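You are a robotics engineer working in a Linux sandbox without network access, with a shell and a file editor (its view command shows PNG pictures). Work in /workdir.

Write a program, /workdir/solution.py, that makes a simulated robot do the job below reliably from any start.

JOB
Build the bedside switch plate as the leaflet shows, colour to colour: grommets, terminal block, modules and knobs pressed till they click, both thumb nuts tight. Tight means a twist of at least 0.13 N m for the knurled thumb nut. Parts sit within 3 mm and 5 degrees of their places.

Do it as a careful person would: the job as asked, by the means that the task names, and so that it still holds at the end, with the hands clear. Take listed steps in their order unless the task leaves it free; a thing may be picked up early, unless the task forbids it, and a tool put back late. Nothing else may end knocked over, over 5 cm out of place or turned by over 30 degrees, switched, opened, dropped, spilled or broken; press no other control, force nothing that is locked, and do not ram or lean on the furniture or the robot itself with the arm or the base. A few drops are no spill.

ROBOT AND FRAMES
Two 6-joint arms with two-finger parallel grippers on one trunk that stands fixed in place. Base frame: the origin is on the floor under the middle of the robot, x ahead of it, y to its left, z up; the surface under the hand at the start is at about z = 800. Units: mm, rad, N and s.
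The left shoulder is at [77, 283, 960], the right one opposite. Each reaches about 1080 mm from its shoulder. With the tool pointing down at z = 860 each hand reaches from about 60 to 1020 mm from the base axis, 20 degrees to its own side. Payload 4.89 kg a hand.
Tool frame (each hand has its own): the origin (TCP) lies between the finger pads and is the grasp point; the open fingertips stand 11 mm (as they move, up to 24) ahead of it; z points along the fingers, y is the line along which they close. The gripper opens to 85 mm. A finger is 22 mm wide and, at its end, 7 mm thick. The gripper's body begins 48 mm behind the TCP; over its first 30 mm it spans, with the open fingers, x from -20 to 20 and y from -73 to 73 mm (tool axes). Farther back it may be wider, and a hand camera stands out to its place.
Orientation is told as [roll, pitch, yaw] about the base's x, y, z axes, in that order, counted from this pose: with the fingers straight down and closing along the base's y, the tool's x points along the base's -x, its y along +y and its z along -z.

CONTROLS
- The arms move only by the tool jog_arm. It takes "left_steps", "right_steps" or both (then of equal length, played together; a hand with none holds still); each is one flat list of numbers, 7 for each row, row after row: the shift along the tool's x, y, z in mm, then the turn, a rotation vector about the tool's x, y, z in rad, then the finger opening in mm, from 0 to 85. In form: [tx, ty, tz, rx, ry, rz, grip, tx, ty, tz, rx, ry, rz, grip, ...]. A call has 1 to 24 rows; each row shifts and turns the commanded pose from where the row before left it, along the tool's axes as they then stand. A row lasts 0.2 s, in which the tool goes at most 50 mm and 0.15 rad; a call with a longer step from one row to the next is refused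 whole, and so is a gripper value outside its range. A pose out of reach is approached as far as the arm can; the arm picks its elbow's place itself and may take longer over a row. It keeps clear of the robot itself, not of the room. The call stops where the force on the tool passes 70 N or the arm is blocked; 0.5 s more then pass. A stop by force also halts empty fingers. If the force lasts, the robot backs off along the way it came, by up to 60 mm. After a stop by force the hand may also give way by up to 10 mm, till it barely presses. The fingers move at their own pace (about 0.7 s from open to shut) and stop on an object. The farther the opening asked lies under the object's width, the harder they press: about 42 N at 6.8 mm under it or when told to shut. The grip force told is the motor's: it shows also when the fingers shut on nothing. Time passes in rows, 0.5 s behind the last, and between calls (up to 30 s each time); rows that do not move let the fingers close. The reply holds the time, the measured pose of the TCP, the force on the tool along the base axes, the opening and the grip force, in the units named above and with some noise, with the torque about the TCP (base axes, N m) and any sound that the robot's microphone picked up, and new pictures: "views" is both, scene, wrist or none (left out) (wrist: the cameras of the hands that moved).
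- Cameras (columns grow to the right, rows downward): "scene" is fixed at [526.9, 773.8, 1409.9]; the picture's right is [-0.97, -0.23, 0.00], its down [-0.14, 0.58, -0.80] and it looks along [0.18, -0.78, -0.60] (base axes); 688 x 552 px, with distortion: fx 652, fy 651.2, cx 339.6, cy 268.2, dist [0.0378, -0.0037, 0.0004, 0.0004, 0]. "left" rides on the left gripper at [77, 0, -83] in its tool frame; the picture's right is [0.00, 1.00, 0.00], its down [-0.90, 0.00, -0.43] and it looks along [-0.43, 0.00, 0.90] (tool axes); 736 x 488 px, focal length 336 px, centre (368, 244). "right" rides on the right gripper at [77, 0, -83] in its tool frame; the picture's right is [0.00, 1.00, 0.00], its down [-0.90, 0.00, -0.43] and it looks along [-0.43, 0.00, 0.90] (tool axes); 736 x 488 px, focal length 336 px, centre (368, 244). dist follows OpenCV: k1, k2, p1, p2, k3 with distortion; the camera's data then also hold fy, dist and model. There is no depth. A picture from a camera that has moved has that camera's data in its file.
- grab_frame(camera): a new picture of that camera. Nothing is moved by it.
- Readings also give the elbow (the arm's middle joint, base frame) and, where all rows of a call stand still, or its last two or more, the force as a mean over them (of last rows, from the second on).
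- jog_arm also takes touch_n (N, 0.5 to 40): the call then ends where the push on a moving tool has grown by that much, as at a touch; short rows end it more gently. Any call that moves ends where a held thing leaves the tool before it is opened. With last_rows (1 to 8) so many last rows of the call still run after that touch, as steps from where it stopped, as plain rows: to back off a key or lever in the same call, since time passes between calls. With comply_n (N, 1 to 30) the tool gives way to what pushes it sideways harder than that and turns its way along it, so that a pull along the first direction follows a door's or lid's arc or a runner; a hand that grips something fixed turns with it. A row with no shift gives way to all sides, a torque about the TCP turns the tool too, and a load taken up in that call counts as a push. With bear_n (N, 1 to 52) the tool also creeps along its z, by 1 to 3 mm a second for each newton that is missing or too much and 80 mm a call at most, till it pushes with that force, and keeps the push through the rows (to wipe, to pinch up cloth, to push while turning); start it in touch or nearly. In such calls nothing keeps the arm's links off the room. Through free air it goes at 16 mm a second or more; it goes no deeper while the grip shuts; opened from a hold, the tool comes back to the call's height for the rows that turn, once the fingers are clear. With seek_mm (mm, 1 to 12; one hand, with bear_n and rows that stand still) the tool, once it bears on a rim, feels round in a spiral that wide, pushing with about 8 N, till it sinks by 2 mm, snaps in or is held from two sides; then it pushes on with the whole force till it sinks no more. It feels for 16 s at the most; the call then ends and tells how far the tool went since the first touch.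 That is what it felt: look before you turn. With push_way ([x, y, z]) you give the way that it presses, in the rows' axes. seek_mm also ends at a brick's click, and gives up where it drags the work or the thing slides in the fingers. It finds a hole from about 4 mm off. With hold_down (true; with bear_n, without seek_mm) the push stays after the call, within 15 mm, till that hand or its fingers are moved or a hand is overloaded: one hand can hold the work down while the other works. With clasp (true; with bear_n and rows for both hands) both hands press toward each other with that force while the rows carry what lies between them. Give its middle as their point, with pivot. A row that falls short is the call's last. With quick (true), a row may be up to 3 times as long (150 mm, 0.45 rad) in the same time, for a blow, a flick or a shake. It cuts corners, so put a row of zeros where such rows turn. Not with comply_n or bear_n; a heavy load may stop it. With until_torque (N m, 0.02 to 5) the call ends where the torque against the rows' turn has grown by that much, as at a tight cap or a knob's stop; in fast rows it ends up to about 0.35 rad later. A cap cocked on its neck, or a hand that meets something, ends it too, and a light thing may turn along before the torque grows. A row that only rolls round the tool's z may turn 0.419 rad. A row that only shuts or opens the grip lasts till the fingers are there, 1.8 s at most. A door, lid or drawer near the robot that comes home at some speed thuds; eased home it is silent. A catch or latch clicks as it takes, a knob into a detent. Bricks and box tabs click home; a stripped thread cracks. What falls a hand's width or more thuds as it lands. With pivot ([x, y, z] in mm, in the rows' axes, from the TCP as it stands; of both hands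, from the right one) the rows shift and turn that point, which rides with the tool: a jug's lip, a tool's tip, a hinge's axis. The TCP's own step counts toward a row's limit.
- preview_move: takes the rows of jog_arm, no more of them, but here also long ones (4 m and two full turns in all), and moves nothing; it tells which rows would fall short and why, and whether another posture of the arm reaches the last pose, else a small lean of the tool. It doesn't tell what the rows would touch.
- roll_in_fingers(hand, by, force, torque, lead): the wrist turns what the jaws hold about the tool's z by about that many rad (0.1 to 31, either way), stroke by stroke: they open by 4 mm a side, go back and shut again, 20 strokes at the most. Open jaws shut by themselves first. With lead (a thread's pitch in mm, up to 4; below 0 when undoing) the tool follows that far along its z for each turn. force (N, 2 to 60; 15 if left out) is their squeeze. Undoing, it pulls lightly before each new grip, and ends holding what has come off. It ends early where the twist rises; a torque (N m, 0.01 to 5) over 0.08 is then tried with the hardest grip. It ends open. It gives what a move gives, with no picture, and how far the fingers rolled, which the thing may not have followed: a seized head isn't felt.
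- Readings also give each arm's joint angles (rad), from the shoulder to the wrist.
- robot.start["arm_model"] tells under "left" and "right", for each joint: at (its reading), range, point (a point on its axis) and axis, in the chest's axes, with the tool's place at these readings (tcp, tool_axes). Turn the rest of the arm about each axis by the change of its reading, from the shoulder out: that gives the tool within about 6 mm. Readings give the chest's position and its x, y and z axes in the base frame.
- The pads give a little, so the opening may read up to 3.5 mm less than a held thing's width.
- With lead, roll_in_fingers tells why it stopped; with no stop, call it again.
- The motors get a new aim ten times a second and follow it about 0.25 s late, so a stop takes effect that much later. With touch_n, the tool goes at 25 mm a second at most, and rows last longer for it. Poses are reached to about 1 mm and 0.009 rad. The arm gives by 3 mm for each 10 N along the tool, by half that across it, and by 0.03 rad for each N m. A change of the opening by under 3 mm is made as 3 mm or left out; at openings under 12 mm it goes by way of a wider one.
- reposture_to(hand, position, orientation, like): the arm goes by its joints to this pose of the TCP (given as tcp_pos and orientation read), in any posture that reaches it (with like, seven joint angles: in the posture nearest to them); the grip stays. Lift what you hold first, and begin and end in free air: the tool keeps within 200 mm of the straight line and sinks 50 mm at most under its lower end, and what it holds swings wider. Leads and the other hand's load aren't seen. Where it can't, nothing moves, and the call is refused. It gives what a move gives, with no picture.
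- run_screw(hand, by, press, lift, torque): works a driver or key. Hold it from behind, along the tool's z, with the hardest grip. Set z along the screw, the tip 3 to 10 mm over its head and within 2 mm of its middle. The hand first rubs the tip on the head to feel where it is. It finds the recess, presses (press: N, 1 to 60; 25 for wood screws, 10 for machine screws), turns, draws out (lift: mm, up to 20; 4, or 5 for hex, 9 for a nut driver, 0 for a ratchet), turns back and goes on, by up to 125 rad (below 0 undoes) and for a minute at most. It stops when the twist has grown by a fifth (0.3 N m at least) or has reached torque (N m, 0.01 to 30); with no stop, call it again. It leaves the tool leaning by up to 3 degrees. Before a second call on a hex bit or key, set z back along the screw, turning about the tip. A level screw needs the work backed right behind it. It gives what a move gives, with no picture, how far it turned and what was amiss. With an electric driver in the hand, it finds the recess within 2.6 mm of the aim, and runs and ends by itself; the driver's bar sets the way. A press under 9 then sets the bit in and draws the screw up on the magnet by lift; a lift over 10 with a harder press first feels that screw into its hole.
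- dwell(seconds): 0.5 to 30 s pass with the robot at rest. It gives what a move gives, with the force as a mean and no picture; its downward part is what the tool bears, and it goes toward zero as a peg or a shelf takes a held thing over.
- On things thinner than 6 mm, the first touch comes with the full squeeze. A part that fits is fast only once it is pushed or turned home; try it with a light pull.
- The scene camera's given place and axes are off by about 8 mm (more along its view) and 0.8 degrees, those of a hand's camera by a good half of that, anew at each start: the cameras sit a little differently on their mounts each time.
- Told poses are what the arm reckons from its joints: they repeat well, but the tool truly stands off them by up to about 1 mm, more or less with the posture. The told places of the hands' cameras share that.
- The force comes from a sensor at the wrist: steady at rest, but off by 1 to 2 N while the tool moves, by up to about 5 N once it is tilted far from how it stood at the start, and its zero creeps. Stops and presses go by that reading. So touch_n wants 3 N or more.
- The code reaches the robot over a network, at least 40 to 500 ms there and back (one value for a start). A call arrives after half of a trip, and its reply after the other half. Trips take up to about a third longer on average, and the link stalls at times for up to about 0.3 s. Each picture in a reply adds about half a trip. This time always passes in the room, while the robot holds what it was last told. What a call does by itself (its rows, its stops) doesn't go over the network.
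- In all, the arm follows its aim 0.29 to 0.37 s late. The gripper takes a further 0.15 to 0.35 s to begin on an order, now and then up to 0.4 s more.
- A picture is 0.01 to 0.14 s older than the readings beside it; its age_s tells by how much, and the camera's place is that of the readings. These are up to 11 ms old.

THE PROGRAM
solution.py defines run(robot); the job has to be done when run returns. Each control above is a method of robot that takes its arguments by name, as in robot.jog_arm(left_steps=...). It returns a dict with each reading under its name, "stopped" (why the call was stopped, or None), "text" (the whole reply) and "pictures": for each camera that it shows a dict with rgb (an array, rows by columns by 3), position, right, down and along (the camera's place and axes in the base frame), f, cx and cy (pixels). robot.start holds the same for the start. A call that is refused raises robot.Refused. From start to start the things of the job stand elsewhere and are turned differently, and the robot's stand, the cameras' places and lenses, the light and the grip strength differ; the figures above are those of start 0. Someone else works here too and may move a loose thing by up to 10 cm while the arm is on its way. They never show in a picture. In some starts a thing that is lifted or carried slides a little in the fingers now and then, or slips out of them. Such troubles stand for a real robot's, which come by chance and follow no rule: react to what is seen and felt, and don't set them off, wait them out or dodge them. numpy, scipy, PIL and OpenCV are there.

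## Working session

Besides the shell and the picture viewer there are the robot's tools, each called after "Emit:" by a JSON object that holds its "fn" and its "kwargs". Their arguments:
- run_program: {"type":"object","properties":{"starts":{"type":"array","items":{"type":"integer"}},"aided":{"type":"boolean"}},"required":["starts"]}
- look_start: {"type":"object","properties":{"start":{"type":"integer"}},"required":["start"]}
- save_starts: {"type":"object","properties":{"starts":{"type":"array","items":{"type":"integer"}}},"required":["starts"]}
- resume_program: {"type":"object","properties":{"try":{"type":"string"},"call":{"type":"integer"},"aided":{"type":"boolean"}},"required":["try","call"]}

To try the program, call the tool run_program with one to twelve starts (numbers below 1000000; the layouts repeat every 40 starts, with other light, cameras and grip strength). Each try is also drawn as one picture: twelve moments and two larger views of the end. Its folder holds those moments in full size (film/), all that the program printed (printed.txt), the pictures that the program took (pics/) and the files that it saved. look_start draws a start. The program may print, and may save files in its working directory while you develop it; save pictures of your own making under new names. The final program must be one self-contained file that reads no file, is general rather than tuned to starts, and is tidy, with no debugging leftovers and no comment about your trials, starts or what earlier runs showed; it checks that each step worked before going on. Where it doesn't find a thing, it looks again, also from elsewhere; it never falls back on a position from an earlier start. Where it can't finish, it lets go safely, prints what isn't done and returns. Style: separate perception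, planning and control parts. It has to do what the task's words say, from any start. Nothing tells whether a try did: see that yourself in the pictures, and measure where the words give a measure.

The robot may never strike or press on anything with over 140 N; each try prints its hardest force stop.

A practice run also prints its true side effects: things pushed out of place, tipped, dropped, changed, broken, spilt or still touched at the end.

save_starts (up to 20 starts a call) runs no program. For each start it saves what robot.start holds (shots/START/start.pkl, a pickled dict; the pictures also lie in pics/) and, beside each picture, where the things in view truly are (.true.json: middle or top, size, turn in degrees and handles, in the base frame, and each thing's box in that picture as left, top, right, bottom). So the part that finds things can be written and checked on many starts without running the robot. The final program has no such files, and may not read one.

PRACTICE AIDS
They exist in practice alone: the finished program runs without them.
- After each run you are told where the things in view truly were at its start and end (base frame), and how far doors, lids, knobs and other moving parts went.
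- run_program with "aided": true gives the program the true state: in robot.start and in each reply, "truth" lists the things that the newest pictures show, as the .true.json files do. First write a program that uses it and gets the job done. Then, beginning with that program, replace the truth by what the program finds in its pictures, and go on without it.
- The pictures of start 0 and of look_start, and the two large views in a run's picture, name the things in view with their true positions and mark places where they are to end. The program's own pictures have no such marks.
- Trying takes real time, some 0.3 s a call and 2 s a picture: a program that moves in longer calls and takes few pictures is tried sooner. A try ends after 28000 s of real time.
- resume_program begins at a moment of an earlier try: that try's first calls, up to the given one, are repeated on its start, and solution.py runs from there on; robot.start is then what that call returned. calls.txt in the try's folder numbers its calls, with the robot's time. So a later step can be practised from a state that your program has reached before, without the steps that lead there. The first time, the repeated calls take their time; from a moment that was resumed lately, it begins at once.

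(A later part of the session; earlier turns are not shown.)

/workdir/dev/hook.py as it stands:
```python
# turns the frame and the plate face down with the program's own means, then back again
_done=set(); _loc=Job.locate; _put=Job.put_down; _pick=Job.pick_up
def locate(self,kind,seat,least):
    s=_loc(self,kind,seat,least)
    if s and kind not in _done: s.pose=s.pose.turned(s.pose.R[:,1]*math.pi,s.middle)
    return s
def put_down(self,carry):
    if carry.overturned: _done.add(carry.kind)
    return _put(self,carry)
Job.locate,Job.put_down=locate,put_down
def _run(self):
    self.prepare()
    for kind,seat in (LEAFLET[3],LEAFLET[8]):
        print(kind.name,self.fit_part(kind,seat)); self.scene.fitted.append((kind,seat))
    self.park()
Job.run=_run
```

```bash
cd /workdir; for s in 43 76 71; do echo == $s; grep -E "PUT_DOWN|TROUBLE|locate =>|STEP|touch_n': 30|SLIDE" runs/033_start$s/out.txt | cut -c1-170; done
```

```text
== 43
 164.2 #64    locate => grid frame     [731. 214. 817.] sc 1.35 e 0.82 f 0.77 tilt   0 (  0) d [ 1.5 -0.9  0.8]  
 177.7 #71    PUT_DOWN Carry(left grid frame lean 0 w 46/62 -> [536. 111. 808.] lean 0  grip [  0.    0.1 -15.5])
 196.8 #82    locate => grid frame     [537. 111. 805.] sc 1.25 e 0.75 f 0.76 tilt   0 (  0) d [ 1.  -0.4  1.2]  
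 214.8 #91    PUT_DOWN Carry(left grid frame lean 60 w 46/62 -> [536.  55. 873.] lean 45  grip [  0.  -67.8 -13.7])
 216.4 #92    TROUBLE in put_down : the part slipped from the fingers
 245.9 #105   locate => grid frame     [538.  93. 805.] sc 1.31 e 0.77 f 0.75 tilt   0 (  0) d [ 1.7 -0.9  0.9]  
 288.2 #131 STEP grid frame True
 298.1 #135   locate => faceplate      [830. 239. 825.] sc 1.24 e 0.80 f 0.71 tilt   0 (  0) d [ 1.5 -1.   1.1]  
 313.9 #142   PUT_DOWN Carry(left faceplate lean 52 w 56/72 -> [538.  54. 878.] lean 53  grip [ 0.  66.4  1. ])
 332.1 #148     . L 24 {'touch_n': 30} [538.3, 163.8, 871.7] w 56.0   
 334.6 #149     . L 8 {'touch_n': 30} [538.4, 173.0, 830.0] w 56.0 F [ 0.1 -1.6  2.1]  
 343.8 #155   locate => faceplate      [540. 127. 813.] sc 1.08 e 0.75 f 0.59 tilt 180 (180) d [ 1.9 -0.6  1. ]  
 360.0 #162   PUT_DOWN Carry(left faceplate lean 60 w 56/72 -> [538.  54. 878.] lean 45  grip [  0.  -67.    2.1])
 379.5 #169     . L 24 {'touch_n': 30} [537.2, 162.0, 872.3] w 56.0 F [0.4 0.9 3.5]  
 382.2 #170     . L 9 {'touch_n': 30} [537.4, 170.0, 827.4] w 56.0 F [ 1.2 -1.5  2.8]  
 391.3 #176   locate => faceplate      [538. 111. 813.] sc 1.24 e 0.82 f 0.65 tilt   0 (  0) d [ 0.8 -1.   0.6]  
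 431.0 #200 STEP faceplate True
== 76
 166.7 #64    locate => grid frame     [580. 365. 816.] sc 1.37 e 0.83 f 0.77 tilt   0 (  0) d [ 0.2 -0.1  0.5]  
 179.8 #68    TROUBLE in pick_up : the part is no longer where it was
 197.2 #78    locate => grid frame     [571. 428. 816.] sc 1.30 e 0.82 f 0.65 tilt   0 (  0) d [0.2 0.2 0.3]  
 216.2 #86    PUT_DOWN Carry(left grid frame lean 53 w 46/62 -> [385. 234. 872.] lean 53  grip [  0.  -68.1 -15.3])
 232.4 #92      . L 24 {'touch_n': 30} [385.1, 345.2, 855.2] w 45.6   
 234.3 #93      . L 5 {'touch_n': 30} [384.8, 350.1, 830.2] w 45.6   
 244.4 #99    locate => grid frame     [385. 272. 804.] sc 1.08 e 0.81 f 0.82 tilt 180 (180) d [ 0.2 -0.1  0.5]  
 261.2 #106   PUT_DOWN Carry(left grid frame lean 60 w 46/62 -> [385. 204. 872.] lean 45  grip [  0.   67.8 -12.9])
 277.7 #112     . L 24 {'touch_n': 30} [384.9, 312.2, 855.5] w 45.6   
 279.5 #113     . L 5 {'touch_n': 30} [383.8, 315.4, 830.0] w 45.6   
 288.8 #119   locate => grid frame     [384. 240. 804.] sc 1.29 e 0.79 f 0.77 tilt   0 (  0) d [-0.1 -0.4 -0.1]  
 327.3 #143 STEP grid frame True
 336.5 #147   locate => faceplate      [675. 365. 824.] sc 1.26 e 0.79 f 0.76 tilt   0 (  0) d [ 0.2 -0.1  0.2]  
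 349.5 #154   PUT_DOWN Carry(left faceplate lean 52 w 56/72 -> [644. 438. 889.] lean 52  grip [ 0.  66.   1.5])
 369.1 #161     . L 24 {'touch_n': 30} [642.5, 328.1, 881.5] w 55.9   
 371.6 #162     . L 8 {'touch_n': 30} [642.2, 319.0, 840.6] w 55.9   
 380.4 #168   locate => faceplate      [642. 366. 824.] sc 1.20 e 0.85 f 0.62 tilt 180 (180) d [ 0.2  0.  -0.1]  
 396.9 #177   PUT_DOWN Carry(left faceplate lean 0 w 56/72 -> [385. 227. 823.] lean 0  grip [0.  0.5 1.7])
 416.1 #188   locate => faceplate      [386. 226. 812.] sc 1.17 e 0.79 f 0.68 tilt 180 (180) d [-0.4 -0.   0.1]  
 430.3 #195   PUT_DOWN Carry(left faceplate lean 60 w 56/72 -> [385. 167. 877.] lean 45  grip [ 0.  66.1  1.8])
 446.9 #201     . L 24 {'touch_n': 30} [384.7, 273.5, 869.0] w 55.9 F [ 0.4 -0.7  2.4]  
 449.4 #202     . L 8 {'touch_n': 30} [384.3, 281.8, 828.1] w 55.9   
 458.1 #208   locate => faceplate      [384. 226. 812.] sc 1.28 e 0.81 f 0.76 tilt   0 (  0) d [ 0.5 -0.2 -0. ]  
 498.9 #233 STEP faceplate True
== 71
 182.3 #64    locate => grid frame     [959. -40. 816.] sc 1.28 e 0.86 f 0.54 tilt   0 (  0) d [-0.6  0.4 -0.5]  
 197.9 #71    PUT_DOWN Carry(right grid frame lean 45 w 46/53 -> [ 635. -115.  872.] lean 60  grip [  0.  -68.2 -16.7])
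 218.2 #78      . R 24 {'touch_n': 30} [633.4, -0.2, 854.2] w 46.0   
 220.1 #79      . R 5 {'touch_n': 30} [633.6, 4.0, 829.2] w 45.6   
 230.1 #85    locate => grid frame     [633. -75. 804.] sc 1.13 e 0.82 f 0.85 tilt 180 (180) d [-0.4  0.3 -0.5]  
 246.5 #92    PUT_DOWN Carry(right grid frame lean 60 w 46/53 -> [ 635. -115.  872.] lean 45  grip [  0.  -67.9 -14. ])
 267.0 #99      . R 24 {'touch_n': 30} [635.2, -6.3, 855.3] w 45.6 F [-0.2  0.2  2.6]  
 268.9 #100     . R 5 {'touch_n': 30} [635.1, -3.1, 829.3] w 45.6   
 278.3 #106   locate => grid frame     [635. -79. 803.] sc 1.31 e 0.79 f 0.79 tilt   0 (  0) d [-0.4  0.7 -0.6]  
 321.4 #130 STEP grid frame True
 342.8 #136   locate => faceplate      [906. 185. 825.] sc 1.27 e 0.82 f 0.73 tilt   1 (  0) d [0.2 0.3 0.5]  
 357.0 #143   PUT_DOWN Carry(left faceplate lean 52 w 56/72 -> [635.   2. 877.] lean 53  grip [  0.  -66.7   1.2])
 376.1 #149     . L 24 {'touch_n': 30} [633.4, 111.5, 869.5] w 56.0   
 378.8 #150     . L 8 {'touch_n': 30} [633.2, 120.0, 829.0] w 56.0 F [0.5 1.8 2.1]  
 396.6 #157   locate => faceplate      [633.  73. 811.] sc 1.15 e 0.82 f 0.59 tilt 180 (180) d [-0.4  0.4 -0.9]  
 419.1 #165   PUT_DOWN Carry(right faceplate lean 60 w 56/72 -> [635.   2. 877.] lean 45  grip [  0.  -67.2   0.2])
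 438.1 #171     . R 24 {'touch_n': 30} [635.7, 110.0, 867.4] w 56.0   
 440.7 #172     . R 8 {'touch_n': 30} [636.0, 118.3, 826.6] w 56.0 F [-0.3  0.5  2.7]  
 450.2 #178   locate => faceplate      [635.  64. 811.] sc 1.29 e 0.82 f 0.77 tilt   0 (  0) d [-0.9  0.5 -1.1]  
 492.9 #202 STEP faceplate True
```

```bash
cd /workdir && rm -f dev/hook.py && ls dev src && wc -l src/*.py && cat dev/build.sh && cat /tmp/run13.sh
```

```text
dev:
ba.py
base.py
bench.py
bench.sh
build.sh
cal005.pkl
cases.py
dims.py
e1.py
e2.py
e3.py
e4.py
e5.py
e6.py
e7.py
e8.py
e9.py
ed.py
fliponly.py
footer.py
frameonly.py
grips.py
h.py
h2.py
hand.py
inject.py
ins.py
insstat.py
kin.py
layouts.py
ld.py
lib.py
log.py
mk.sh
mont.py
old
ortho.py
out.sh
perch.py
pic.py
s016.pkl
seated.py
seats.py
show.sh
src_020
src_024
src_030
src_031
t1.py
t10.py
t11.py
t12.py
t13.py
t14.py
t15.py
t2.py
t20.py
t23.py
t24.py
t3.py
t30.py
t31.py
t32.py
t33.py
t34.py
t35.py
t4.py
t5.py
t6.py
t7.py
t8.py
t9.py
tr.py
why.py

src:
10_geom.py
20_kit.py
30_perception.py
35_scene.py
40_planning.py
50_control.py
60_job.py
   206 src/10_geom.py
   164 src/20_kit.py
   221 src/30_perception.py
   416 src/35_scene.py
   503 src/40_planning.py
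   121 src/50_control.py
   440 src/60_job.py
  2071 total
cd /workdir; if [ "$1" = clean ]; then cat src/*.py > solution.py; else cat src/*.py dev/footer.py > solution.py; fi; python3 -c "import solution" && wc -l solution.py
cd /workdir; (timeout 560 python3 dev/t13.py $(seq 0 2 38) > /tmp/a.txt 2>&1 &) ; timeout 560 python3 dev/t13.py $(seq 1 2 39) > /tmp/b.txt 2>&1; while pgrep -f dev/t13.py >/dev/null; do sleep 1; done; sort -n /tmp/a.txt /tmp/b.txt | sed 's/gro.:L //g; s/ter.:L //; s/gri.:L //'
```

```bash
cd /workdir && cat src/10_geom.py src/20_kit.py
```

```text
"""Builds the bedside switch plate with a two-armed robot.

Parts of this file: geometry, the kit, perception, planning, control and the job.
Units are mm, rad and N; poses are in the robot's base frame unless said otherwise.
"""
import functools
import itertools
import math

import cv2
import numpy as np
from scipy import fft, ndimage
from scipy.spatial.transform import Rotation


# ======================================================================================
# Geometry
# ======================================================================================

def vec(*values):
    return np.array(values, float)


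EX, EY, UP = np.eye(3)
SIDES = (1, -1)
TOOL_DOWN = np.diag([-1.0, 1.0, -1.0])


def norm(v):
    return float(np.linalg.norm(v))


def unit(v):
    return v / (np.linalg.norm(v, axis=-1, keepdims=True) + 1e-12)


def turn(rotation_vector):
    return Rotation.from_rotvec(rotation_vector).as_matrix()


def turn_vector(matrix):
    return Rotation.from_matrix(matrix).as_rotvec()


def angle_between(a, b):
    return math.acos(min(1.0, max(-1.0, float(a @ b))))


def turn_onto(a, b):
    """The least turn that takes the unit vector a to b."""
    return turn(unit(np.cross(a, b)) * angle_between(a, b))


def axes_from(z, x):
    """Right-handed axes with the given z and with x as near as can be to the given x."""
    z = unit(z)
    x = unit(x - z * (x @ z))
    return np.column_stack([x, np.cross(z, x), z])


class Pose:
    """A rigid placement: R holds the axes as columns, p is the origin."""

    def __init__(self, R=None, p=(0, 0, 0)):
        self.R = np.eye(3) if R is None else R
        self.p = np.array(p, float)

    def __matmul__(self, other):
        return Pose(self.R @ other.R, self.R @ other.p + self.p)

    def inverse(self):
        return Pose(self.R.T, -self.R.T @ self.p)

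    def place(self, points):
        return np.asarray(points, float) @ self.R.T + self.p

    def local(self, points):
        return (np.asarray(points, float) - self.p) @ self.R

    def shifted(self, shift):
        return Pose(self.R, self.p + shift)

    def turned(self, rotation_vector, about):
        R = turn(rotation_vector)
        return Pose(R @ self.R, R @ (self.p - about) + about)

    def toward(self, other, share):
        return Pose(turn(turn_vector(other.R @ self.R.T) * share) @ self.R, self.p + (other.p - self.p) * share)

    def angle_to(self, other):
        return math.acos(min(1.0, max(-1.0, (np.sum(self.R * other.R) - 1) / 2)))

    @property
    def z(self):
        return self.R[:, 2]


class Solids:
    """Boxes and cylinders, stacked so that many points are tested against them at once."""

    def __init__(self, axes=(), middles=(), halves=(), rounds=()):
        self.axes = np.reshape(axes, (-1, 3, 3))
        self.middles = np.reshape(middles, (-1, 3))
        self.halves = np.reshape(halves, (-1, 3))
        self.rounds = np.array(rounds, bool)

    def __add__(self, other):
        return Solids(*map(np.concatenate, zip(self._arrays(), other._arrays())))

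    def _arrays(self):
        return self.axes, self.middles, self.halves, self.rounds

    def _local(self, points):
        return (points[None] - self.middles[:, None]) @ self.axes

    def at(self, pose):
        return Solids(pose.R @ self.axes, pose.place(self.middles), self.halves, self.rounds)

    def grown(self, margin):
        return Solids(self.axes, self.middles, self.halves + margin, self.rounds)

    def _chosen(self, keep):
        return Solids(*(array[keep] for array in self._arrays()))

    def near(self, point, radius):
        return self._chosen(self._distances(point[None])[:, 0] < radius)

    def over(self, height):
        """Those that reach higher than this."""
        return self._chosen(self.middles[:, 2] + (np.abs(self.axes[:, 2]) * self.halves).sum(1) > height)

    def _distances(self, points):
        local = self._local(points)
        over = np.abs(local) - self.halves[:, None]
        radial = np.hypot(local[self.rounds, :, 0], local[self.rounds, :, 1])
        over[self.rounds, :, 0] = radial - self.halves[self.rounds, :1]
        over[self.rounds, :, 1] = -np.inf
        return np.linalg.norm(np.maximum(over, 0), axis=2) + np.minimum(over.max(2), 0)

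    def distance(self, points):
        """Each point's distance from the nearest solid; below zero inside one."""
        return self._distances(points).min(0, initial=np.inf)

    def top(self, points):
        """The height of the highest of these upright solids over or under each point."""
        tops = np.zeros(points.shape[:-1])
        for axes, middle, half in zip(self.axes, self.middles, self.halves):
            covers = (np.abs((points - middle) @ axes[:, :2]) < half[:2]).all(-1)
            tops = np.maximum(tops, covers * (middle[2] + half[2]))
        return tops

    def corners(self):
        """For each solid, points whose hull it is."""
        box = vec(*itertools.product(SIDES, repeat=3))
        prism = vec(*((math.cos(a), math.sin(a), z) for a in np.arange(16) * math.pi / 8 for z in SIDES))
        return [middle + ((prism if is_round else box) * half) @ axes.T
                for axes, middle, half, is_round in zip(*self._arrays())]

    def hide(self, points, eye):
        """Which points have a solid between them and the eye."""
        start = self._local(points)
        ray = unit(self._local(eye[None]) - start) + 1e-9
        low, high = (-self.halves[:, None] - start) / ray, (self.halves[:, None] - start) / ray
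        enter, leave = np.minimum(low, high).max(2), np.maximum(low, high).min(2)
        flat_start, flat_ray = start[self.rounds, :, :2], ray[self.rounds, :, :2]
        a, b = (flat_ray ** 2).sum(2), (flat_start * flat_ray).sum(2)
        c = (flat_start ** 2).sum(2) - self.halves[self.rounds, :1] ** 2
        root = np.sqrt(np.maximum(b * b - a * c, 0))
        enter[self.rounds] = np.maximum(enter[self.rounds], (-b - root) / a)
        leave[self.rounds] = np.minimum(leave[self.rounds], (-b + root) / a)
        length = np.linalg.norm(eye - points, axis=1)
        return (np.minimum(leave, length) - np.maximum(enter, 0) > 0.3).any(0)


def span(x, y, z):
    """The box that spans these three ranges."""
    ranges = np.array([x, y, z], float)
    return Solids(np.eye(3), ranges.mean(1), np.abs(np.diff(ranges)) / 2, [False])


def slab(size_x, size_y, z, x=0, y=0):
    return span((x - size_x / 2, x + size_x / 2), (y - size_y / 2, y + size_y / 2), z)


def drum(diameter, z, x=0, y=0):
    box = slab(diameter, diameter, z, x, y)
    return Solids(box.axes, box.middles, box.halves, [True])


def joined(solids):
    return sum(solids, Solids())


def rectangle(size_x, size_y, z, x=0, y=0):
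    """The sides of a level rectangle, as pairs of end points."""
    corners = vec(x, y, z) + vec((1, 1, 0), (-1, 1, 0), (-1, -1, 0), (1, -1, 0)) * (size_x / 2, size_y / 2, 0)
    return list(zip(corners, np.roll(corners, 1, 0)))


def circle(diameter, z, x=0, y=0):
    """A level circle, as short tangents given by their end points."""
    count = max(10, round(1.5 * diameter))
    angles = np.arange(count) * 2 * math.pi / count
    outward = np.column_stack([np.cos(angles), np.sin(angles), 0 * angles])
    points, along = vec(x, y, z) + outward * diameter / 2, np.cross(UP, outward) * 0.1
    return list(zip(points - along, points + along))


# ======================================================================================
# The kit
# ======================================================================================

class Shape:
    """What a thing looks like: solids with sharp edges, smooth ones, and lines drawn on them."""

    def __init__(self, solids, lines=(), smooth=Solids(), spacing=2.0):
        self.sharp, self.solids, self.spacing = solids, solids + smooth, spacing
        self.low = (self.solids.middles - self.solids.halves).min(0)
        self.high = (self.solids.middles + self.solids.halves).max(0)
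        self.middle = (self.low + self.high) / 2
        self.radius = norm(self.high - self.middle)
        lines = list(lines)
        for (x, y, z), (a, b, c), is_round in zip(solids.middles, solids.halves, solids.rounds):
            if is_round:
                lines += circle(2 * a, z - c, x, y) + circle(2 * a, z + c, x, y)
            else:
                bottom, top = rectangle(2 * a, 2 * b, z - c, x, y), rectangle(2 * a, 2 * b, z + c, x, y)
                lines += bottom + top + [(below[0], above[0]) for below, above in zip(bottom, top)]
        self.points, self.tangents = self._sampled(lines)

    def _sampled(self, lines):
        points, tangents = [np.zeros((0, 3))], [np.zeros((0, 3))]
        for a, b in lines:
            count = max(1, int(norm(b - a) / self.spacing))
            points.append(a + np.outer((np.arange(count) + 0.5) / count, b - a))
            tangents.append(np.tile(unit(b - a), (count, 1)))
        return np.vstack(points), np.vstack(tangents)

    def edges(self, eye):
        """Points and tangents of the edges that the shape does not itself hide from this eye."""
        flanks = []
        for middle, half in zip(self.sharp.middles[self.sharp.rounds], self.sharp.halves[self.sharp.rounds]):
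            toward = (eye - middle) * (1, 1, 0)
            if norm(toward) > 1.5 * half[0]:
                for sign in (-1, 1):
                    flank = middle + turn(UP * sign * math.acos(half[0] / norm(toward))) @ unit(toward) * half[0]
                    flanks.append((flank - UP * half[2], flank + UP * half[2]))
        points, tangents = self._sampled(flanks)
        points, tangents = np.vstack([self.points, points]), np.vstack([self.tangents, tangents])
        shown = ~self.solids.hide(points, eye)
        return points[shown], tangents[shown]


class Kind:
    """A kind of part. Its frame has its origin under its middle and lies as the box's when fitted."""

    def __init__(self, name, colour, shape, waist, sunk, entry, rest=0, clicks=False,
                 host=None, body=None, marks=None, hole=None, keyed=False, web=None):
        self.name, self.colour, self.shape = name, colour, shape
        self.waist = waist                      # the solid that the fingers take
        self.web = web                          # the bar between two windows, which they can take instead
        self.sunk = sunk                        # the height that the fingers leave free to fit it
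        self.entry = entry                      # how far over its seat it meets what takes it
        self.rest = rest                        # how far over its seat it rests till it is made fast
        self.clicks = clicks
        self.host = host                        # the loosely fitted part that sets where it goes
        self.body = body or shape.solids        # the solids that have its colour
        self.marks = marks or {}                # the patches of other colours on its top face
        self.hole = hole                        # the height of the end opposite a blind hole
        self.keyed = keyed                      # whether a half turn about z matters
        self.round = bool(waist.rounds[0])
        self.long = shape.radius > 60
        self.corners = np.vstack(shape.solids.corners())

    def alike(self, a, b):
        """The angle between two sets of axes, for all that can be seen of the part."""
        if self.round:
            return angle_between(a[:, 2], b[:, 2])
        turns = [np.eye(3)] if self.keyed else [np.eye(3), np.diag([-1, -1, 1])]
        return math.acos(min(1, max(max(np.trace(a.T @ b @ half) - 1 for half in turns) / 2, -1)))

    def faces(self):
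        """The part's own directions that point up when it rests on level ground."""
        return [UP, EX, -UP] if self.round else [UP, EX, EY, -UP]

    def nearest_face(self, up):
        faces = [UP, -UP, unit(up * (1, 1, 0) + 1e-6 * EX)] if self.round else [*np.eye(3), *-np.eye(3)]
        return max(faces, key=lambda face: face @ up)


# Heights in the back box's frame, whose origin is the middle of its floor; x points to the stripe.
TABLE, BOARD, BASE, RIM, PLATE_TOP, STUD_TOP = -33.0, -21.0, -3.0, 25.0, 49.0, 58.0
STUD_Y, WEB = 68, 7
BOX_HEIGHT = 800 - TABLE
SLOTS = {"white": 42, "red": 14, "blue": -14, "black": -42}

STRIPE = slab(16, 200, (BASE, BASE), x=44.1)
STUDS = joined(drum(4.7, (RIM, STUD_TOP), y=STUD_Y * side) for side in SIDES)
STEEL = slab(56, 160, (BASE, RIM))
CLEATS = joined(span((x * a, x * b), (y * c, y * d), (BOARD, BOARD + 9))
                for x in SIDES for y in SIDES for a, b, c, d in ((56, 67, 76, 117), (26, 56, 106, 117)))
BACK_BOX = Shape(
    joined([slab(110, 210, (BOARD, BASE)), slab(51, 155, (BASE, 0)), STUDS]
           + [span((25 * side, 28 * side), (-80, 80), (BASE, RIM)) for side in SIDES]
           + [span((-28, 28), (77 * side, 80 * side), (BASE, RIM)) for side in SIDES]
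           + [span((-9, 9), (61 * side, 77 * side), (RIM - 3, RIM)) for side in SIDES]
           + [drum(20, (0, 3.5), y=40 * side) for side in SIDES]),
    lines=rectangle(16, 200, BASE, x=44.1) + circle(16, 3.5, y=40) + circle(16, 3.5, y=-40), spacing=4.0)
WORK_BOARD = Shape(slab(280, 720, (TABLE, BOARD), x=10), spacing=10.0)
TABLE_TOP = slab(3000, 3000, (TABLE - 50, TABLE))


def windows(size_x, size_y, z):
    holes = circle(6.3, z, y=STUD_Y) + circle(6.3, z, y=-STUD_Y)
    return holes + [side for y in SLOTS.values() for side in rectangle(size_x, size_y, z, y=y)]


def module_kind(name, colour, top=Solids(), lines=()):
    body = slab(26, 19.2, (0, 15.2)) + slab(33.8, 23.7, (15.2, 26.8)) + slab(22.8, 18.6, (26.8, 31.4))
    return Kind(name, colour, Shape(body + top, lines), slab(34, 24, (15, 27)), sunk=17.5, entry=15, rest=4,
                clicks=True, host=FRAME, body=body)


def knob_kind(colour):
    side = drum(22, (0, 14.6))
    shape = Shape(side, circle(7, 0), drum(19, (14.6, 16)))
    return Kind(colour + " knob", colour, shape, side, sunk=3.5, entry=11, rest=6.5, clicks=True, host=PLATE, hole=16)


GROMMET = Kind(
    "grommet", "black",
    Shape(drum(18.9, (4.8, 14.3)), circle(16.7, 16) + circle(5.5, 16) + circle(11, 0) + circle(5.5, 0),
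          drum(11, (0, 2.4)) + drum(14, (2.4, 4.8)) + drum(16.7, (14.3, 16))),
    drum(19, (4.8, 14.3)), sunk=7.5, entry=5, rest=1, clicks=True)
BLOCK = Kind(
    "terminal block", "green",
    Shape(slab(14, 30, (0, 14.8)), [line for y in (-9, 0, 9) for line in circle(5, 14.8, y=y)]),
    slab(14, 30, (0, 15)), sunk=5.5, entry=7, rest=2, clicks=True,
    marks={"brass": joined(drum(5, (15, 15), y=y) for y in (-9, 0, 9))})
FRAME = Kind(
    "grid frame", "white",
    Shape(slab(45.8, 150, (0, 8)),
          windows(27, 21.1, 8) + windows(27, 21.1, 0)
          + [line for y in SLOTS.values() for side in SIDES for line in rectangle(5, 22, 8, 20 * side, y)[1::2]],
          spacing=3.0),
    slab(46, 150, (0, 8)), sunk=0.3, entry=33, keyed=True, web=slab(27, WEB, (2, 8)),
    body=joined([slab(46, 22, (0, 8), y=64 * side) for side in SIDES] + [slab(46, 7, (4, 8), y=y) for y in (-28, 0, 28)]
                + [slab(4, 106, (4, 8), x=15.5 * side) for side in SIDES]),
    marks={colour: joined(slab(5, 22, (8, 8), 20 * side, SLOTS[colour]) for side in SIDES) for colour in ("red", "blue")})
PLATE = Kind(
    "faceplate", "brass",
    Shape(slab(56, 160, (0, 23.6)), windows(24.5, 21, 23.6) + rectangle(50, 154, 0), spacing=3.0),
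    slab(56, 160, (0, 23)), sunk=7, entry=21, web=slab(24.5, WEB, (19.6, 23.6)))
NUT = Kind(
    "thumb nut", "brass",
    Shape(drum(18.9, (0, 11.4)), circle(5.5, 0), drum(13, (11.4, 12.9)) + drum(6, (12.9, 14))),
    drum(19, (0, 11.4)), sunk=3.5, entry=9, rest=5, hole=14)
SHAFT = drum(5.7, (31.4, 43.2))
PORTS = [line for side in SIDES for line in rectangle(5.4, 12.6, 31.4, x=4.7 * side)]
MODULES = [module_kind("rocker switch", "white"), module_kind("red dimmer", "red", SHAFT),
           module_kind("blue dimmer", "blue", SHAFT), module_kind("charger", "black", lines=PORTS)]
KNOBS = [knob_kind("red"), knob_kind("blue")]

# The leaflet's steps, in order: what goes where in the box's frame.
LEAFLET = ([(GROMMET, vec(0, 40 * side, 0)) for side in SIDES]
           + [(BLOCK, vec(0, 0, 0)), (FRAME, vec(0, 0, RIM))]
           + [(kind, vec(0, SLOTS[kind.colour], 18)) for kind in MODULES]
           + [(PLATE, vec(0, 0, RIM))]
           + [(NUT, vec(0, STUD_Y * side, PLATE_TOP)) for side in SIDES]
           + [(kind, vec(0, SLOTS[kind.colour], 51)) for kind in KNOBS])
```

```bash
cd /workdir && cat src/30_perception.py
```

```text
# ======================================================================================
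# Perception
# ======================================================================================

CAMERA = Pose(axes_from(vec(-0.43, 0, 0.903), EY), (76.8, 0, -83))     # in the tool frame

# A finger as boxes: half its width, its thickness, and from where to where behind its tip.
FINGER = ((11, 7.5, 6, 0), (11.5, 12, 24, 5), (12, 18, 45, 23), (19.5, 33, 95, 38))


def tip_length(opening):
    """How far the fingertips stand ahead of the TCP; the fingers swing on links."""
    return math.sqrt(57.1 ** 2 - (opening / 2 - 4.9) ** 2) - 33.0


@functools.lru_cache(maxsize=None)
def gripper_solids(opening):
    """The fingers, the palm, the wrist's flange and the block on it opposite the camera."""
    tip, inner = tip_length(opening), opening / 2
    fingers = [span((-half, half), (side * inner, side * (inner + thick)), (tip - back, tip - front))
               for side in SIDES for half, thick, back, front in FINGER]
    return joined(fingers) + slab(40, 90, (-80, -50)) + slab(76, 76, (-150, -78)) + slab(22, 34, (-120, -77), x=-47)


def ramp(values, zero, one):
    return np.clip((values - zero) / (one - zero), 0, 1)


def fill_hull(image, pixels, value):
    corners = np.round((np.clip(pixels, -5000, 5000) - 0.5) * 8).astype(np.int32)
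    cv2.fillConvexPoly(image, cv2.convexHull(corners), value, shift=3)


class Mount:
    """How a hand camera truly sits, seen from where it is told to be, and its colour cast."""

    def __init__(self):
        self.error = Pose()
        self.cast = np.zeros(2)


class View:
    """One picture from a hand camera."""

    def __init__(self, picture, mount, opening):
        self.told = Pose(axes_from(vec(*picture["along"]), vec(*picture["right"])), picture["position"])
        self.mount, self.tool = mount, self.told @ CAMERA.inverse()
        self.focal, self.centre = picture["f"], vec(picture["cx"], picture["cy"])
        self.rgb = np.array(picture["rgb"], np.uint8)
        self.size = vec(*self.rgb.shape[1::-1])
        self.colours = None
        self.gripper = gripper_solids(round(opening)).grown(1.5).at(self.tool)
        tone = cv2.GaussianBlur(16 * np.sqrt(self.rgb.astype(np.float32) + 4), (0, 0), 0.7)
        dx, dy = (cv2.Scharr(tone, -1, *order, scale=1 / 32) for order in ((1, 0), (0, 1)))
        self.slopes = np.dstack([(dx * dx).mean(2), (dx * dy).mean(2), (dy * dy).mean(2)])
        self.grain = max(0.6, 4 * float(np.median(self.slopes[::4, ::4, 0] + self.slopes[::4, ::4, 2])))

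    @property
    def camera(self):
        return self.told @ self.mount.error

    def project(self, points):
        local = self.camera.local(points)
        return local[..., :2] / np.maximum(local[..., 2:], 1) * self.focal + self.centre

    def rays(self, pixels):
        flat = (np.asarray(pixels, float) - self.centre) / self.focal
        return unit(np.concatenate([flat, np.ones_like(flat[..., :1])], -1) @ self.camera.R.T)

    def shows(self, points, others):
        pixels = self.project(points)
        inside = ((pixels > 3) & (pixels < self.size - 4)).all(1)
        return inside & ~(others + self.gripper).hide(points, self.camera.p)

    def read(self, image, pixels):
        """The image's values at a two-dimensional array of pixel places."""
        if not pixels.size:
            return np.zeros(pixels.shape[:2] + image.shape[2:])
        places = (pixels - 0.5).astype(np.float32)
        return cv2.remap(image, places, None, cv2.INTER_LINEAR, borderMode=cv2.BORDER_REPLICATE)

    def paint(self, image, solids, value):
        for corners in solids.corners():
            if (self.camera.local(corners)[:, 2] > 1).any():
                fill_hull(image, self.project(corners), value)
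        return image

    def shades(self):
        """Per pixel, on a log scale: brightness, red against green, and blue against green."""
        level = np.log(cv2.GaussianBlur(self.rgb.astype(np.float32), (0, 0), 1.0) + 6)
        return np.dstack([level.mean(2), level[..., ::2] - level[..., 1:2] - np.float32(self.mount.cast)])

    def sort_colours(self, covered):
        """Notes for each colour of the kit how much each pixel has it; covered hides the ground."""
        shades = self.shades()
        light, red, blue = cv2.split(shades)
        warmth = red - blue
        bare = self.paint((np.hypot(red, blue) < 0.33).astype(np.uint8), covered + self.gripper, 0)[::6, ::6]
        nearest = tuple(ndimage.distance_transform_edt(bare == 0, return_distances=False, return_indices=True))
        width = int(np.clip(130 / 6 * self.focal / max(self.camera.p[2] - 800, 1), 15, 61)) | 1

        def over_ground(image, scale, offset):
            coarse = cv2.convertScaleAbs(cv2.blur(image, (5, 5))[::6, ::6][nearest] + offset, alpha=scale)
            ground = cv2.medianBlur(coarse, width).astype(np.float32) / scale - offset
            return image - cv2.resize(ground, image.shape[::-1])

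        lighter, warmer = over_ground(light, 45, 0), over_ground(cv2.blur(warmth, (3, 3)), 200, 0.5)
        tests = {
            "red": [ramp(red, 0.5, 0.75)],
            "blue": [ramp(blue - red, 0.25, 0.5)],
            "green": [ramp(-red, 0.05, 0.2), ramp(-blue, 0.2, 0.4)],
            "brass": [ramp(-blue, 0.3, 0.5), ramp(red, -0.1, 0.05), ramp(red, 0.6, 0.45)],
            "black": [ramp(-lighter, 0.42, 0.7), ramp(np.hypot(red, blue), 0.4, 0.25)],
            "white": [ramp(warmth, 0.02, 0.06), ramp(warmth, 0.26, 0.2), ramp(lighter, -0.65, -0.45),
                      ramp(np.abs(red + blue), 0.25, 0.15),
                      ramp(np.abs(warmer) / 0.045 + np.maximum(lighter, 0) / 0.25, 0.6, 1.4)],
        }
        self.colours = {name: (255 * np.min(ramps, 0)).astype(np.uint8) for name, ramps in tests.items()}

    def edge_power(self, pixels, normals):
        """The squared slope across the edges with these normals, and how edge-like it is (0 to 1)."""
        slopes = self.read(self.slopes, pixels)
        x, y = normals[:, :1], normals[:, 1:]
        across = np.maximum(slopes[..., 0] * x * x + 2 * slopes[..., 1] * x * y + slopes[..., 2] * y * y, 0)
        along = np.maximum(slopes[..., 0] + slopes[..., 2] - across, 0)
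        return across, across / (across + 4 * along + self.grain)


class Trace:
    """A shape's edges in one view, each with the picture's edges that lie near it."""

    def __init__(self, view, shape, pose, others):
        self.view, self.gap = view, 0.8 * shape.spacing * view.focal / norm(pose.p - view.camera.p)
        points, tangents = shape.edges(pose.local(view.camera.p))
        points, tangents = pose.place(points), tangents @ pose.R.T
        shown = view.shows(points, others)
        self.points = points[shown]
        self.pixels = view.project(self.points)
        along = unit(view.project(self.points + 0.1 * tangents[shown]) - self.pixels)
        self.normals = np.column_stack([-along[:, 1], along[:, 0]])

    def peaks(self, reach, shift=0):
        """Offsets along the normals and strengths of the picture's edges within reach."""
        steps = np.arange(-math.ceil(reach) - 1, math.ceil(reach) + 2)
        places = (self.pixels + shift)[:, None] + self.normals[:, None] * steps[:, None]
        power, strength = self.view.edge_power(places, self.normals)
        level = np.log(power + 1e-3)
        before, here, after = level[:, :-2], level[:, 1:-1], level[:, 2:]
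        is_peak = (here > before) & (here >= after)
        fraction = np.where(is_peak, (after - before) / (4 * here - 2 * before - 2 * after + 1e-6), 0)
        return steps[1:-1] + fraction + (self.normals * shift).sum(1)[:, None], strength[:, 1:-1] * is_peak

    def best_shift(self, reach):
        """The shift in the picture, within reach, that lays the most edges on edges."""
        steps = np.arange(-reach, reach + 0.1, 1.0)
        shifts = np.stack(np.meshgrid(steps, steps), -1).reshape(-1, 2)
        strength = self.view.edge_power(self.pixels[:, None] + shifts, self.normals)[1]
        return shifts[strength.sum(0).argmax()]

    def sensitivity(self, about):
        """Pixels along each normal for a shift and a turn of the shape, and of the camera."""
        camera = self.view.camera
        local = camera.local(self.points)
        inward = -(self.normals * local[:, :2]).sum(1) / local[:, 2]
        seen = np.column_stack([self.normals, inward]) * self.view.focal / local[:, 2:]
        world = seen @ camera.R.T
        return np.hstack([world, np.cross(self.points - about, world), -seen, -np.cross(local, seen)])

    def support(self):
        offsets, strengths = self.peaks(2)
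        return (strengths * np.exp(-0.5 * (offsets / 0.9) ** 2)).max(1)

    def distinct(self):
        """One point for each small square of the picture, so that edges which coincide count once."""
        return np.unique(np.floor(self.pixels / self.gap) @ (1, 1000), return_index=True)[1]


def belief(shift, tilt, axes=np.eye(3), pivot=np.zeros(3)):
    """The weight of a guess at a pose, from its spreads in mm and rad along and about the axes.

    The spreads hold for the pivot, which is given from the shape's middle.
    """
    both = np.kron(np.eye(2), axes)
    both[3:, :3] = np.cross(pivot, axes.T).T
    return both @ np.diag(1 / np.hstack([np.ones(3) * shift, np.ones(3) * tilt]) ** 2) @ both.T


def fit(shape, guess, weight, views, others, reaches=(5, 3, 2), search=0, mount=None, start=None):
    """Moves a shape from a guess till its edges lie on those in the views.

    With search, each view is first matched by a shift of up to so many pixels.
    With mount, that camera's error is solved for as well.
    """
    pose, anchor = start or guess, guess.place(shape.middle)
    size = 12 if mount else 6
    prior = np.zeros((12, 12))
    prior[:6, :6], prior[6:, 6:] = weight, belief(5, 0.01)
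    prior = prior[:size, :size]
    for reach in reaches:
        about = pose.place(shape.middle)
        traces = [trace for trace in (Trace(view, shape, pose, others) for view in views) if len(trace.points) > 5]
        if not traces:
            break
        shifts = [trace.best_shift(search) if search else np.zeros(2) for trace in traces]
        offsets, strengths = map(np.vstack, zip(*(trace.peaks(reach, shift) for trace, shift in zip(traces, shifts))))
        rows = np.vstack([trace.sensitivity(about) for trace in traces])[:, :size]
        expected = np.hstack([trace.normals @ shift for trace, shift in zip(traces, shifts)])
        strayed = np.hstack([about - anchor, turn_vector(pose.R @ guess.R.T)]
                            + ([mount.error.p, turn_vector(mount.error.R)] if mount else []))
        for spread in np.geomspace(0.6 * reach, max(0.25 * reach, 0.6), 5):
            pull = strengths * np.exp(-0.5 * ((offsets - expected[:, None]) / spread) ** 2)
            share = pull / (pull.sum(1, keepdims=True) + 0.15)
            step = np.linalg.solve(rows.T @ (rows * share.sum(1)[:, None]) + prior,
                                   rows.T @ (share * offsets).sum(1) - prior @ strayed)
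            expected = rows @ step
        pose, search = pose.turned(step[3:6], about).shifted(step[:3]), 0
        if mount:
            mount.error = mount.error @ Pose(turn(step[9:]), step[6:9])
    return pose
```

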